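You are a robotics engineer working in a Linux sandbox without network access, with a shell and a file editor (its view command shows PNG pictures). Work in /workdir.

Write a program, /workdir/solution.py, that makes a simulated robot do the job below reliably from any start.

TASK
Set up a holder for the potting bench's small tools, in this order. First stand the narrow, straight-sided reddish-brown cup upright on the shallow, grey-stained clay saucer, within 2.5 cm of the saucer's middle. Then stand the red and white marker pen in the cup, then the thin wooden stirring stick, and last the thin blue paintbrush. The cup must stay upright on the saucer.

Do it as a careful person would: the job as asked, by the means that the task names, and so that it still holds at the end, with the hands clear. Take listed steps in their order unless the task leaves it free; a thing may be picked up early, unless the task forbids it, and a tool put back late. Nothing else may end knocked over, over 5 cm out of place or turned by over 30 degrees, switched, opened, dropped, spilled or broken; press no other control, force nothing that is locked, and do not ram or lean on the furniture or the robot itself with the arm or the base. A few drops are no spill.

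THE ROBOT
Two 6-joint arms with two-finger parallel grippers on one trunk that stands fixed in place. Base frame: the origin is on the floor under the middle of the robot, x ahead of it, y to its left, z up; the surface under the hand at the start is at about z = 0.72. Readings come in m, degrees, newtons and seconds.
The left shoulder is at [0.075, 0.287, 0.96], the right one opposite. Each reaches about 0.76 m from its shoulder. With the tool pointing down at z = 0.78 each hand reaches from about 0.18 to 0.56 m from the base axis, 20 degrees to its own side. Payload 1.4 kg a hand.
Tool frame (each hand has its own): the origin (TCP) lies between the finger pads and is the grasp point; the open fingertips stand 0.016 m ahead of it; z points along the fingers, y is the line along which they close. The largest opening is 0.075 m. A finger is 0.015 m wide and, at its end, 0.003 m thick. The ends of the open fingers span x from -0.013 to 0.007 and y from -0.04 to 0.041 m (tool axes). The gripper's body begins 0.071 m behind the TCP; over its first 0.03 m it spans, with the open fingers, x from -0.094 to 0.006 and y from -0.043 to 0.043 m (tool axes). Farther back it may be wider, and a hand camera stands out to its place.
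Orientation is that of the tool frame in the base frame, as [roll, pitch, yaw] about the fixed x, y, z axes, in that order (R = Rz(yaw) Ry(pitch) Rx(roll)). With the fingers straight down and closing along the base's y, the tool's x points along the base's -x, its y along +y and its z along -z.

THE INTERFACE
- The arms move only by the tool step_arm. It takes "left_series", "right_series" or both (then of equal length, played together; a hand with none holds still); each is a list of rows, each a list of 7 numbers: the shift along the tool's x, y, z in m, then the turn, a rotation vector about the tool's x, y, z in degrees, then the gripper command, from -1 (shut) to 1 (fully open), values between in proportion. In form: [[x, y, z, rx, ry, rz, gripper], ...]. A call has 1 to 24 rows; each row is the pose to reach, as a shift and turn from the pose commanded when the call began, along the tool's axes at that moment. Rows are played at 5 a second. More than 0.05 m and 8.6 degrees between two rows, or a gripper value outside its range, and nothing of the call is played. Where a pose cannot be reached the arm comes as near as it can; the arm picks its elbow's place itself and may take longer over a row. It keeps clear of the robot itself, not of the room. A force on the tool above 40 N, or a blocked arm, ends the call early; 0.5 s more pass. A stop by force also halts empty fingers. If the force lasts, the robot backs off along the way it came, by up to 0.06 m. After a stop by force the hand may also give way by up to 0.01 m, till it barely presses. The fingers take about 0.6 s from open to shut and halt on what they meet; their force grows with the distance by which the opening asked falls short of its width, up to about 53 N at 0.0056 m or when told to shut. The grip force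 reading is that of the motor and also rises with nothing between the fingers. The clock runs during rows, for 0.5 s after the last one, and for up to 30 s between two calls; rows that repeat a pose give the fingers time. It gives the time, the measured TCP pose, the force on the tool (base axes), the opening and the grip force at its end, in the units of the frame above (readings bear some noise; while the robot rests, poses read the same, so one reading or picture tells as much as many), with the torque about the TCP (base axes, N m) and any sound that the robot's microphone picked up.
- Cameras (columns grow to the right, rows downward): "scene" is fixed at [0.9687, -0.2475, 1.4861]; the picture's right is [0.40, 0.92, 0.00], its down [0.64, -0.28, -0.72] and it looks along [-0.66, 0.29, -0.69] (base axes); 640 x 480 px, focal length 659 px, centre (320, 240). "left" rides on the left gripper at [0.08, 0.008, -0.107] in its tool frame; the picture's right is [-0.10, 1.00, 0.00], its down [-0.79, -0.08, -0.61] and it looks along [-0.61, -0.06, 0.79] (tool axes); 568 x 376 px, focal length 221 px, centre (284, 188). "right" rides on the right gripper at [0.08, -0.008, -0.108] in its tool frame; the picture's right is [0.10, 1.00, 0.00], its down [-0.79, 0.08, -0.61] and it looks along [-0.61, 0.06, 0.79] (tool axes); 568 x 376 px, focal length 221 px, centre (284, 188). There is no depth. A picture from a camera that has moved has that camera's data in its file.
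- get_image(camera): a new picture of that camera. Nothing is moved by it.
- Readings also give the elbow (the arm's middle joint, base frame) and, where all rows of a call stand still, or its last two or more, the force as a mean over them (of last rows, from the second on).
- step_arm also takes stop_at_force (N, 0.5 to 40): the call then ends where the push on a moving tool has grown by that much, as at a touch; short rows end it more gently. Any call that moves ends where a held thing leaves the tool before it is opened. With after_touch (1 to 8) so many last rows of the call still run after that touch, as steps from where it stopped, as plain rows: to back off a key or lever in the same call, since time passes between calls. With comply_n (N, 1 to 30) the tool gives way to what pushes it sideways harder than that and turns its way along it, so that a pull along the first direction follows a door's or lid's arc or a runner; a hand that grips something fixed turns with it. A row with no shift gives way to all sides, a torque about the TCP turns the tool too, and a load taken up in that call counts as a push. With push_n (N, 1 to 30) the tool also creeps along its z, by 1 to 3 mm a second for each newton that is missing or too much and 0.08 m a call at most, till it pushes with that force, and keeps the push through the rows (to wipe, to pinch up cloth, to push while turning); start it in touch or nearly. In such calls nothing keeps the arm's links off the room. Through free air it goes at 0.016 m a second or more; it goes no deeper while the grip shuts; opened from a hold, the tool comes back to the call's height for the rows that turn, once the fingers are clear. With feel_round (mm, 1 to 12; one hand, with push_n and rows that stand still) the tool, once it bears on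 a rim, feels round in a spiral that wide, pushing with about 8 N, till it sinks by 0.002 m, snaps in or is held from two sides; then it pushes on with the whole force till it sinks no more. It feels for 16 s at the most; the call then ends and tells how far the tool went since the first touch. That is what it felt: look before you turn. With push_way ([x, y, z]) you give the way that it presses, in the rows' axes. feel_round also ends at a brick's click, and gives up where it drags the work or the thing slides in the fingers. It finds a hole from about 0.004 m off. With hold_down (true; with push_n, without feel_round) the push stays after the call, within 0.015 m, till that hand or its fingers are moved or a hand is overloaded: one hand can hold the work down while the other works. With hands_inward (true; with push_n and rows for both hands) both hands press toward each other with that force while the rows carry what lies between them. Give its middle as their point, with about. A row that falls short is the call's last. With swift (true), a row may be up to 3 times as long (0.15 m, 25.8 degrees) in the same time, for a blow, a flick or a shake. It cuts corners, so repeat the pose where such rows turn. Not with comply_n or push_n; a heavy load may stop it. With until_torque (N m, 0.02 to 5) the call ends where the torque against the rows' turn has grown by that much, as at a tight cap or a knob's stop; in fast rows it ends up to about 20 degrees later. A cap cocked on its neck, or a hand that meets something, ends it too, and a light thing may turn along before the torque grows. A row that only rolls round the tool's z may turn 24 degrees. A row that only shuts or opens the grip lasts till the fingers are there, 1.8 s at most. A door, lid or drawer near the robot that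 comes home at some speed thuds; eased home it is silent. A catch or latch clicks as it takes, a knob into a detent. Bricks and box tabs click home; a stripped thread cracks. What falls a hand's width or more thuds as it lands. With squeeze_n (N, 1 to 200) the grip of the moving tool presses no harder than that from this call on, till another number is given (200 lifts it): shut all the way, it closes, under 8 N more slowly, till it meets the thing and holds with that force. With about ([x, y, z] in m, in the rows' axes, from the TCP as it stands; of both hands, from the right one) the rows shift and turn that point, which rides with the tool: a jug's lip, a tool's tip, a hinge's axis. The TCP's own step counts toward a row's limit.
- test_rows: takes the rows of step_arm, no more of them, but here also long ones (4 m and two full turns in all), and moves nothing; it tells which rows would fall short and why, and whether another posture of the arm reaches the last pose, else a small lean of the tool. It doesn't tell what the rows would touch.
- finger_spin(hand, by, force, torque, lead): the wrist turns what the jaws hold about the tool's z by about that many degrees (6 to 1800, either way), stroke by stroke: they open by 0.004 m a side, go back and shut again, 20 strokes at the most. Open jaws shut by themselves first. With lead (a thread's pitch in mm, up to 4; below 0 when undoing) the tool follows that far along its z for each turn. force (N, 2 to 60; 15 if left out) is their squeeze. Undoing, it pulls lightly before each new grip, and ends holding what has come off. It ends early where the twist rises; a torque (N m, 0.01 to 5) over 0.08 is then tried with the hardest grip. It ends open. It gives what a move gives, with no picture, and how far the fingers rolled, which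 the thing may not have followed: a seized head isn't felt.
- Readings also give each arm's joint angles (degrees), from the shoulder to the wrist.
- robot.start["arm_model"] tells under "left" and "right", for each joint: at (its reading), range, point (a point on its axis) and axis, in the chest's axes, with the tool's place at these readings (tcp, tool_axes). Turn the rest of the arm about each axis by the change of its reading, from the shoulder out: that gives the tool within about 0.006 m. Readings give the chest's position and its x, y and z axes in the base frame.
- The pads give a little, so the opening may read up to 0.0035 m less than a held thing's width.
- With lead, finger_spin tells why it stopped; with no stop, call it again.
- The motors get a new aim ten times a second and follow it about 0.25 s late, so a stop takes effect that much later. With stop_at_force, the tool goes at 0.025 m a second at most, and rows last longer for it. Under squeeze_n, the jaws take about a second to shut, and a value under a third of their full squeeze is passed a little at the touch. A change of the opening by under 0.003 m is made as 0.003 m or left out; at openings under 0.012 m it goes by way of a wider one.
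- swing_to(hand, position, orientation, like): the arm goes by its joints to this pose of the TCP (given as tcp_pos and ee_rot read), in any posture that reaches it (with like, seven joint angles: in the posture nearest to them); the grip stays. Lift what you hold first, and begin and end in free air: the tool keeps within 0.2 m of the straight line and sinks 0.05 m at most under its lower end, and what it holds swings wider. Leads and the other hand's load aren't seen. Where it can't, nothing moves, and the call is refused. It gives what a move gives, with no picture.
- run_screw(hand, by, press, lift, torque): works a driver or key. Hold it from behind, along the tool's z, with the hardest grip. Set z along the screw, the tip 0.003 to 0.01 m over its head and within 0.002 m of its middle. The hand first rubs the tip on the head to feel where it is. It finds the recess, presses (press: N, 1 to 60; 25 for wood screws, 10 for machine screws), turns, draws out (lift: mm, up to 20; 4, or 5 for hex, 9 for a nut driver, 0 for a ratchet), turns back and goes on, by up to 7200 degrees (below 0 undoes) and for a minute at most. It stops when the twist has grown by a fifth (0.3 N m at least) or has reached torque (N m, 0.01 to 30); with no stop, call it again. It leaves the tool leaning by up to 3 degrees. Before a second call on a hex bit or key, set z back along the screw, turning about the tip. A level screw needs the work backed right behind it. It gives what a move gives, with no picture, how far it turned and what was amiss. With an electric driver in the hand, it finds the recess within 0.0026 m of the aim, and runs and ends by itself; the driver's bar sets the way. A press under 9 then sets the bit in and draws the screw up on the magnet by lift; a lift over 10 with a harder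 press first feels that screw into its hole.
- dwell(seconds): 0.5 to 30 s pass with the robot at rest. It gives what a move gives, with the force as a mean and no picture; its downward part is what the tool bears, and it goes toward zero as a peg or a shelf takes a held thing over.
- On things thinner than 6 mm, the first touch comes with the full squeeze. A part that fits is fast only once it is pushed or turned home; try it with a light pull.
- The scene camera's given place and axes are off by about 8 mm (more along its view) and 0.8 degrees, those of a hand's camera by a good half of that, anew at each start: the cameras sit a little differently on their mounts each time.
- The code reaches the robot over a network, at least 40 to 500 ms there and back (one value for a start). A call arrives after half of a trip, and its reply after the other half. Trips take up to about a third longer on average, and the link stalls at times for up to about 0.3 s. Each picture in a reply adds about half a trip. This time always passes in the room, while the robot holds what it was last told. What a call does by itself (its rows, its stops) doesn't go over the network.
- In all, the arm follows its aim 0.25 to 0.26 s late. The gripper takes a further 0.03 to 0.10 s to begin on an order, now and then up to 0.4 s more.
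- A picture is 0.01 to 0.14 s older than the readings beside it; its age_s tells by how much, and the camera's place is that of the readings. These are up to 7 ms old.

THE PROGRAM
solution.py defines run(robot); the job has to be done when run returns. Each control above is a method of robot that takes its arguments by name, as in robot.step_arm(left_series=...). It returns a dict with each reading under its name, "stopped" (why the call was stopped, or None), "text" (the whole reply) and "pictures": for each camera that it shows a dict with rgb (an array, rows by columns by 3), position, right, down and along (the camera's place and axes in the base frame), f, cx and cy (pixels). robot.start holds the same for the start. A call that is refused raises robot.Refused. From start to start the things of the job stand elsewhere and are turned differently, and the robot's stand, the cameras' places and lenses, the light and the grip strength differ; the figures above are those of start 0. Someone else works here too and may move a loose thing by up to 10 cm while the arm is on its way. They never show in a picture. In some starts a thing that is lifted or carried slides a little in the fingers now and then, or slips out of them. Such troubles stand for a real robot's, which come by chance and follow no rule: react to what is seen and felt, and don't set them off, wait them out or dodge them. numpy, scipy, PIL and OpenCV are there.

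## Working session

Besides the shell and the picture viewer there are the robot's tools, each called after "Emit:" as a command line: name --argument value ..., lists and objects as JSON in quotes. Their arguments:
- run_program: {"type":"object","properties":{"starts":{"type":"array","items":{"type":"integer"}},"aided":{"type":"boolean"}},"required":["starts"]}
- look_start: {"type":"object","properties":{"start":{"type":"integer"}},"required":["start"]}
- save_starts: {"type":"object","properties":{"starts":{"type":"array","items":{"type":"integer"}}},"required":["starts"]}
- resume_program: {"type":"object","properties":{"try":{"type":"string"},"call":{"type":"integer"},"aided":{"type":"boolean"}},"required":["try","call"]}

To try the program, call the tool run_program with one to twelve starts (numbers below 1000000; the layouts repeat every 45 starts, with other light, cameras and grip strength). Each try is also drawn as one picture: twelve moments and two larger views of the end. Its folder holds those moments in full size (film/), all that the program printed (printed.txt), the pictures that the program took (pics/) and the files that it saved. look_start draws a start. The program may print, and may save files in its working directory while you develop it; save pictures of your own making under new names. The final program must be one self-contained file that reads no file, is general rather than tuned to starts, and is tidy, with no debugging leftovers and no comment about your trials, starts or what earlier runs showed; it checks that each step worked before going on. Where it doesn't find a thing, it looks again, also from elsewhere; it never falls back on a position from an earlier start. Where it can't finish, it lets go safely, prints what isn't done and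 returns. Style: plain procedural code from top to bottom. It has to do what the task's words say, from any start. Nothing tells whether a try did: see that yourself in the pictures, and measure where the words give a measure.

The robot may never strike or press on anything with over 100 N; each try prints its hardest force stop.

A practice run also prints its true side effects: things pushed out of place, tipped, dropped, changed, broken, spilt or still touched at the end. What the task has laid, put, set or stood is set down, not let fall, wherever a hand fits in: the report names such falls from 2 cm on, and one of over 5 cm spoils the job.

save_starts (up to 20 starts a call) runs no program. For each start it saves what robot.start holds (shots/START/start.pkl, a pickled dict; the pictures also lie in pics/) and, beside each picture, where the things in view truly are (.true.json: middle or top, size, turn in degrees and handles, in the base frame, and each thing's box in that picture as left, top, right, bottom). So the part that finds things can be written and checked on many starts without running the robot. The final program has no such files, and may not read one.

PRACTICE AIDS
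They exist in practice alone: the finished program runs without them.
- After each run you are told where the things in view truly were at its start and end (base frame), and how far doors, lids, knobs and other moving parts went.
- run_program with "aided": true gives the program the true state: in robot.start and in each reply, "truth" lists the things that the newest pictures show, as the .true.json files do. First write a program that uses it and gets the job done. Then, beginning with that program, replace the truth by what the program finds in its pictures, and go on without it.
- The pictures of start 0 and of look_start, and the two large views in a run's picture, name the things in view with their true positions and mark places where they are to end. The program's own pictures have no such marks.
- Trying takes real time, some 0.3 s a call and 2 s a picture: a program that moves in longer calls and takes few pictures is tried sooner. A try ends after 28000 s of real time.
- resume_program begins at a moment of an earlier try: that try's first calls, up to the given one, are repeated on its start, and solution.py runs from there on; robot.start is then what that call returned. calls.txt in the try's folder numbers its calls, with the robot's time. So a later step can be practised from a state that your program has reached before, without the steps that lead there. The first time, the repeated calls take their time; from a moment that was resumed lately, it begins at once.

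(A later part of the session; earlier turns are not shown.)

View /workdir/runs/032_start647/film.png

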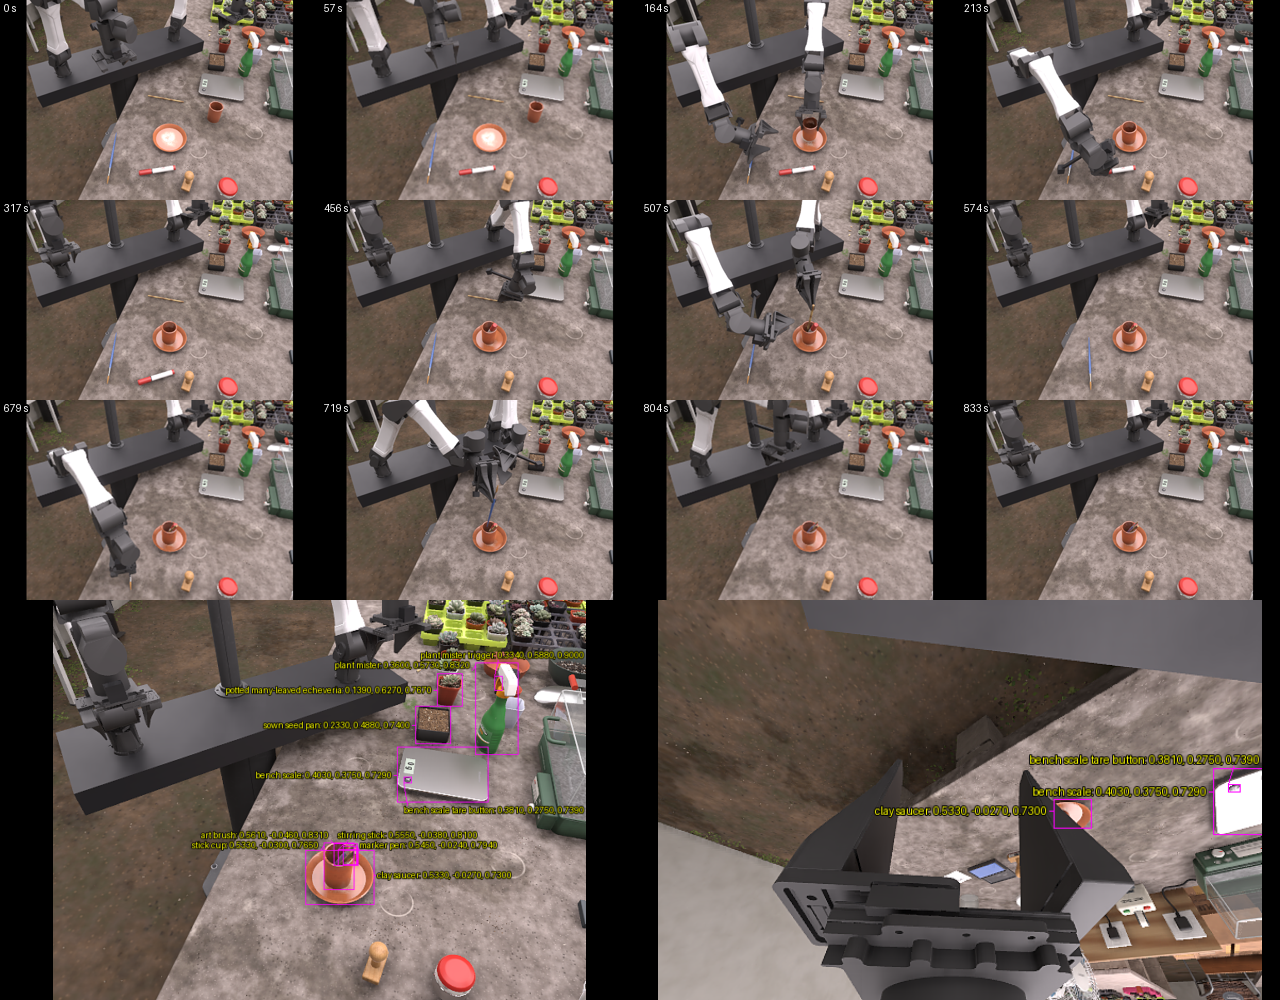

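View /workdir/runs/032_start653/film.png

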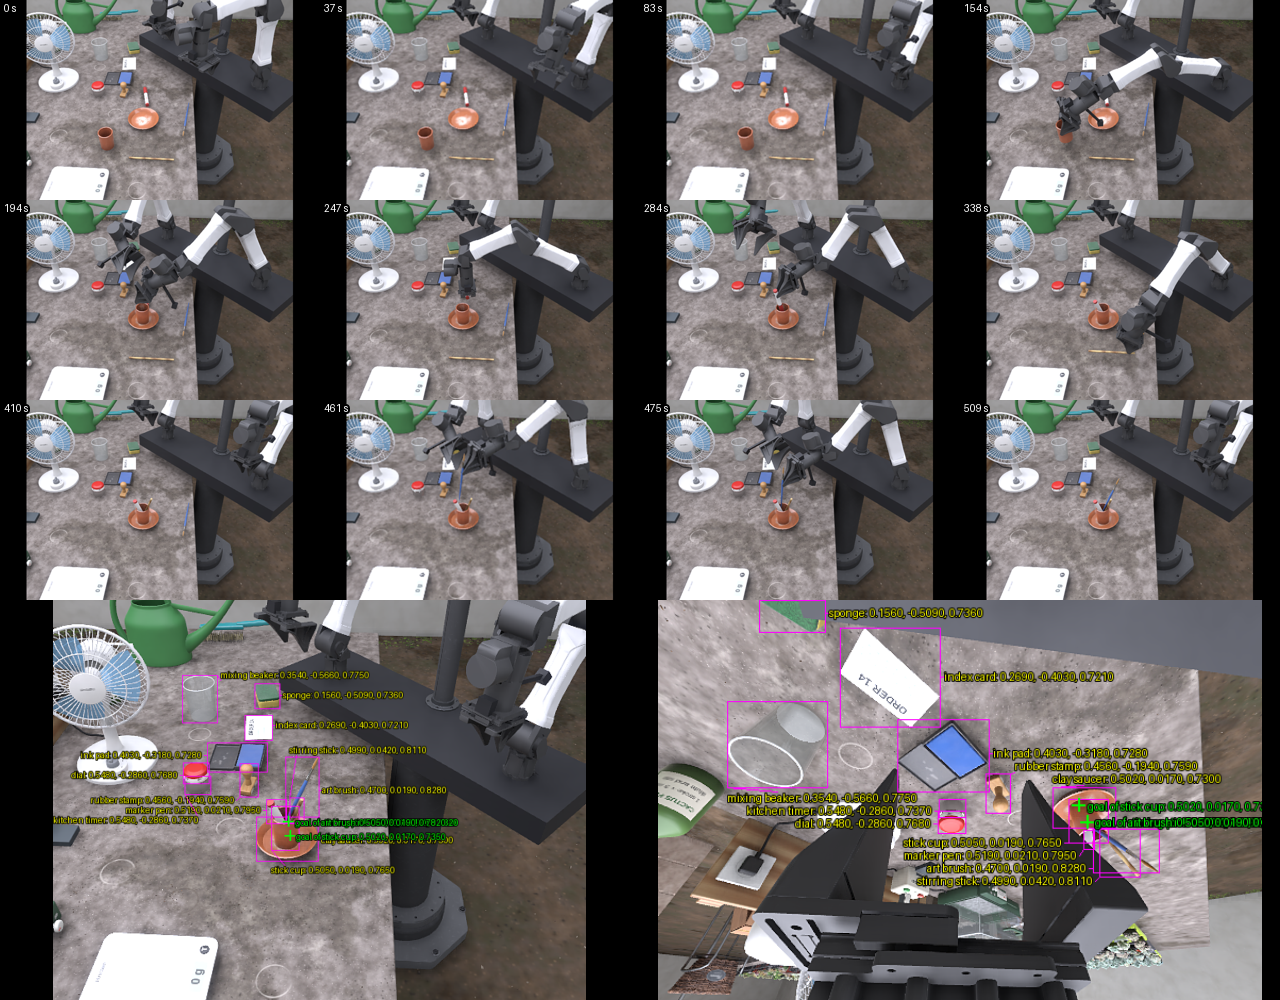

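```bash
cd /workdir && for d in runs/030_* runs/031_* runs/032_*; do echo "$d slips=$(grep -c 'held thing left' $d/printed.txt) last=$(tail -1 $d/printed.txt)"; done; grep -n -i -E "left the tool|thud" runs/032_start647/calls.txt | cut -c1-220; ls runs/032_start647
```

```text
runs/030_start13 slips=2 last=The cup stands on the saucer with the three tools in it.
runs/030_start2058 slips=0 last=The cup stands on the saucer with the three tools in it.
runs/030_start2062 slips=0 last=The cup stands on the saucer with the three tools in it.
runs/030_start2089 slips=0 last=The cup stands on the saucer with the three tools in it.
runs/030_start2094 slips=0 last=The cup stands on the saucer with the three tools in it.
runs/030_start39 slips=1 last=The cup stands on the saucer with the three tools in it.
runs/030_start41 slips=0 last=The cup stands on the saucer with the three tools in it.
runs/030_start637 slips=0 last=The cup stands on the saucer with the three tools in it.
runs/031_start638 slips=0 last=The cup stands on the saucer with the three tools in it.
runs/031_start639 slips=0 last=The cup stands on the saucer with the three tools in it.
runs/031_start640 slips=0 last=The cup stands on the saucer with the three tools in it.
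runs/031_start641 slips=0 last=The cup stands on the saucer with the three tools in it.
runs/031_start642 slips=1 last=The cup stands on the saucer with the three tools in it.
runs/031_start643 slips=1 last=The cup stands on the saucer with the three tools in it.
runs/031_start644 slips=1 last=The cup stands on the saucer with the three tools in it.
runs/031_start645 slips=0 last=The cup stands on the saucer with the three tools in it.
runs/032_start646 slips=0 last=The cup stands on the saucer with the three tools in it.
runs/032_start647 slips=2 last=The cup stands on the saucer with the three tools in it.
runs/032_start648 slips=0 last=The cup stands on the saucer with the three tools in it.
runs/032_start649 slips=0 last=The cup stands on the saucer with the three tools in it.
runs/032_start650 slips=0 last=The cup stands on the saucer with the three tools in it.
runs/032_start651 slips=0 last=The cup stands on the saucer with the three tools in it.
runs/032_start652 slips=0 last=The cup stands on the saucer with the three tools in it.
runs/032_start653 slips=0 last=The cup stands on the saucer with the three tools in it.
calls.txt
film
film.png
pics
printed.txt
solution.py
```

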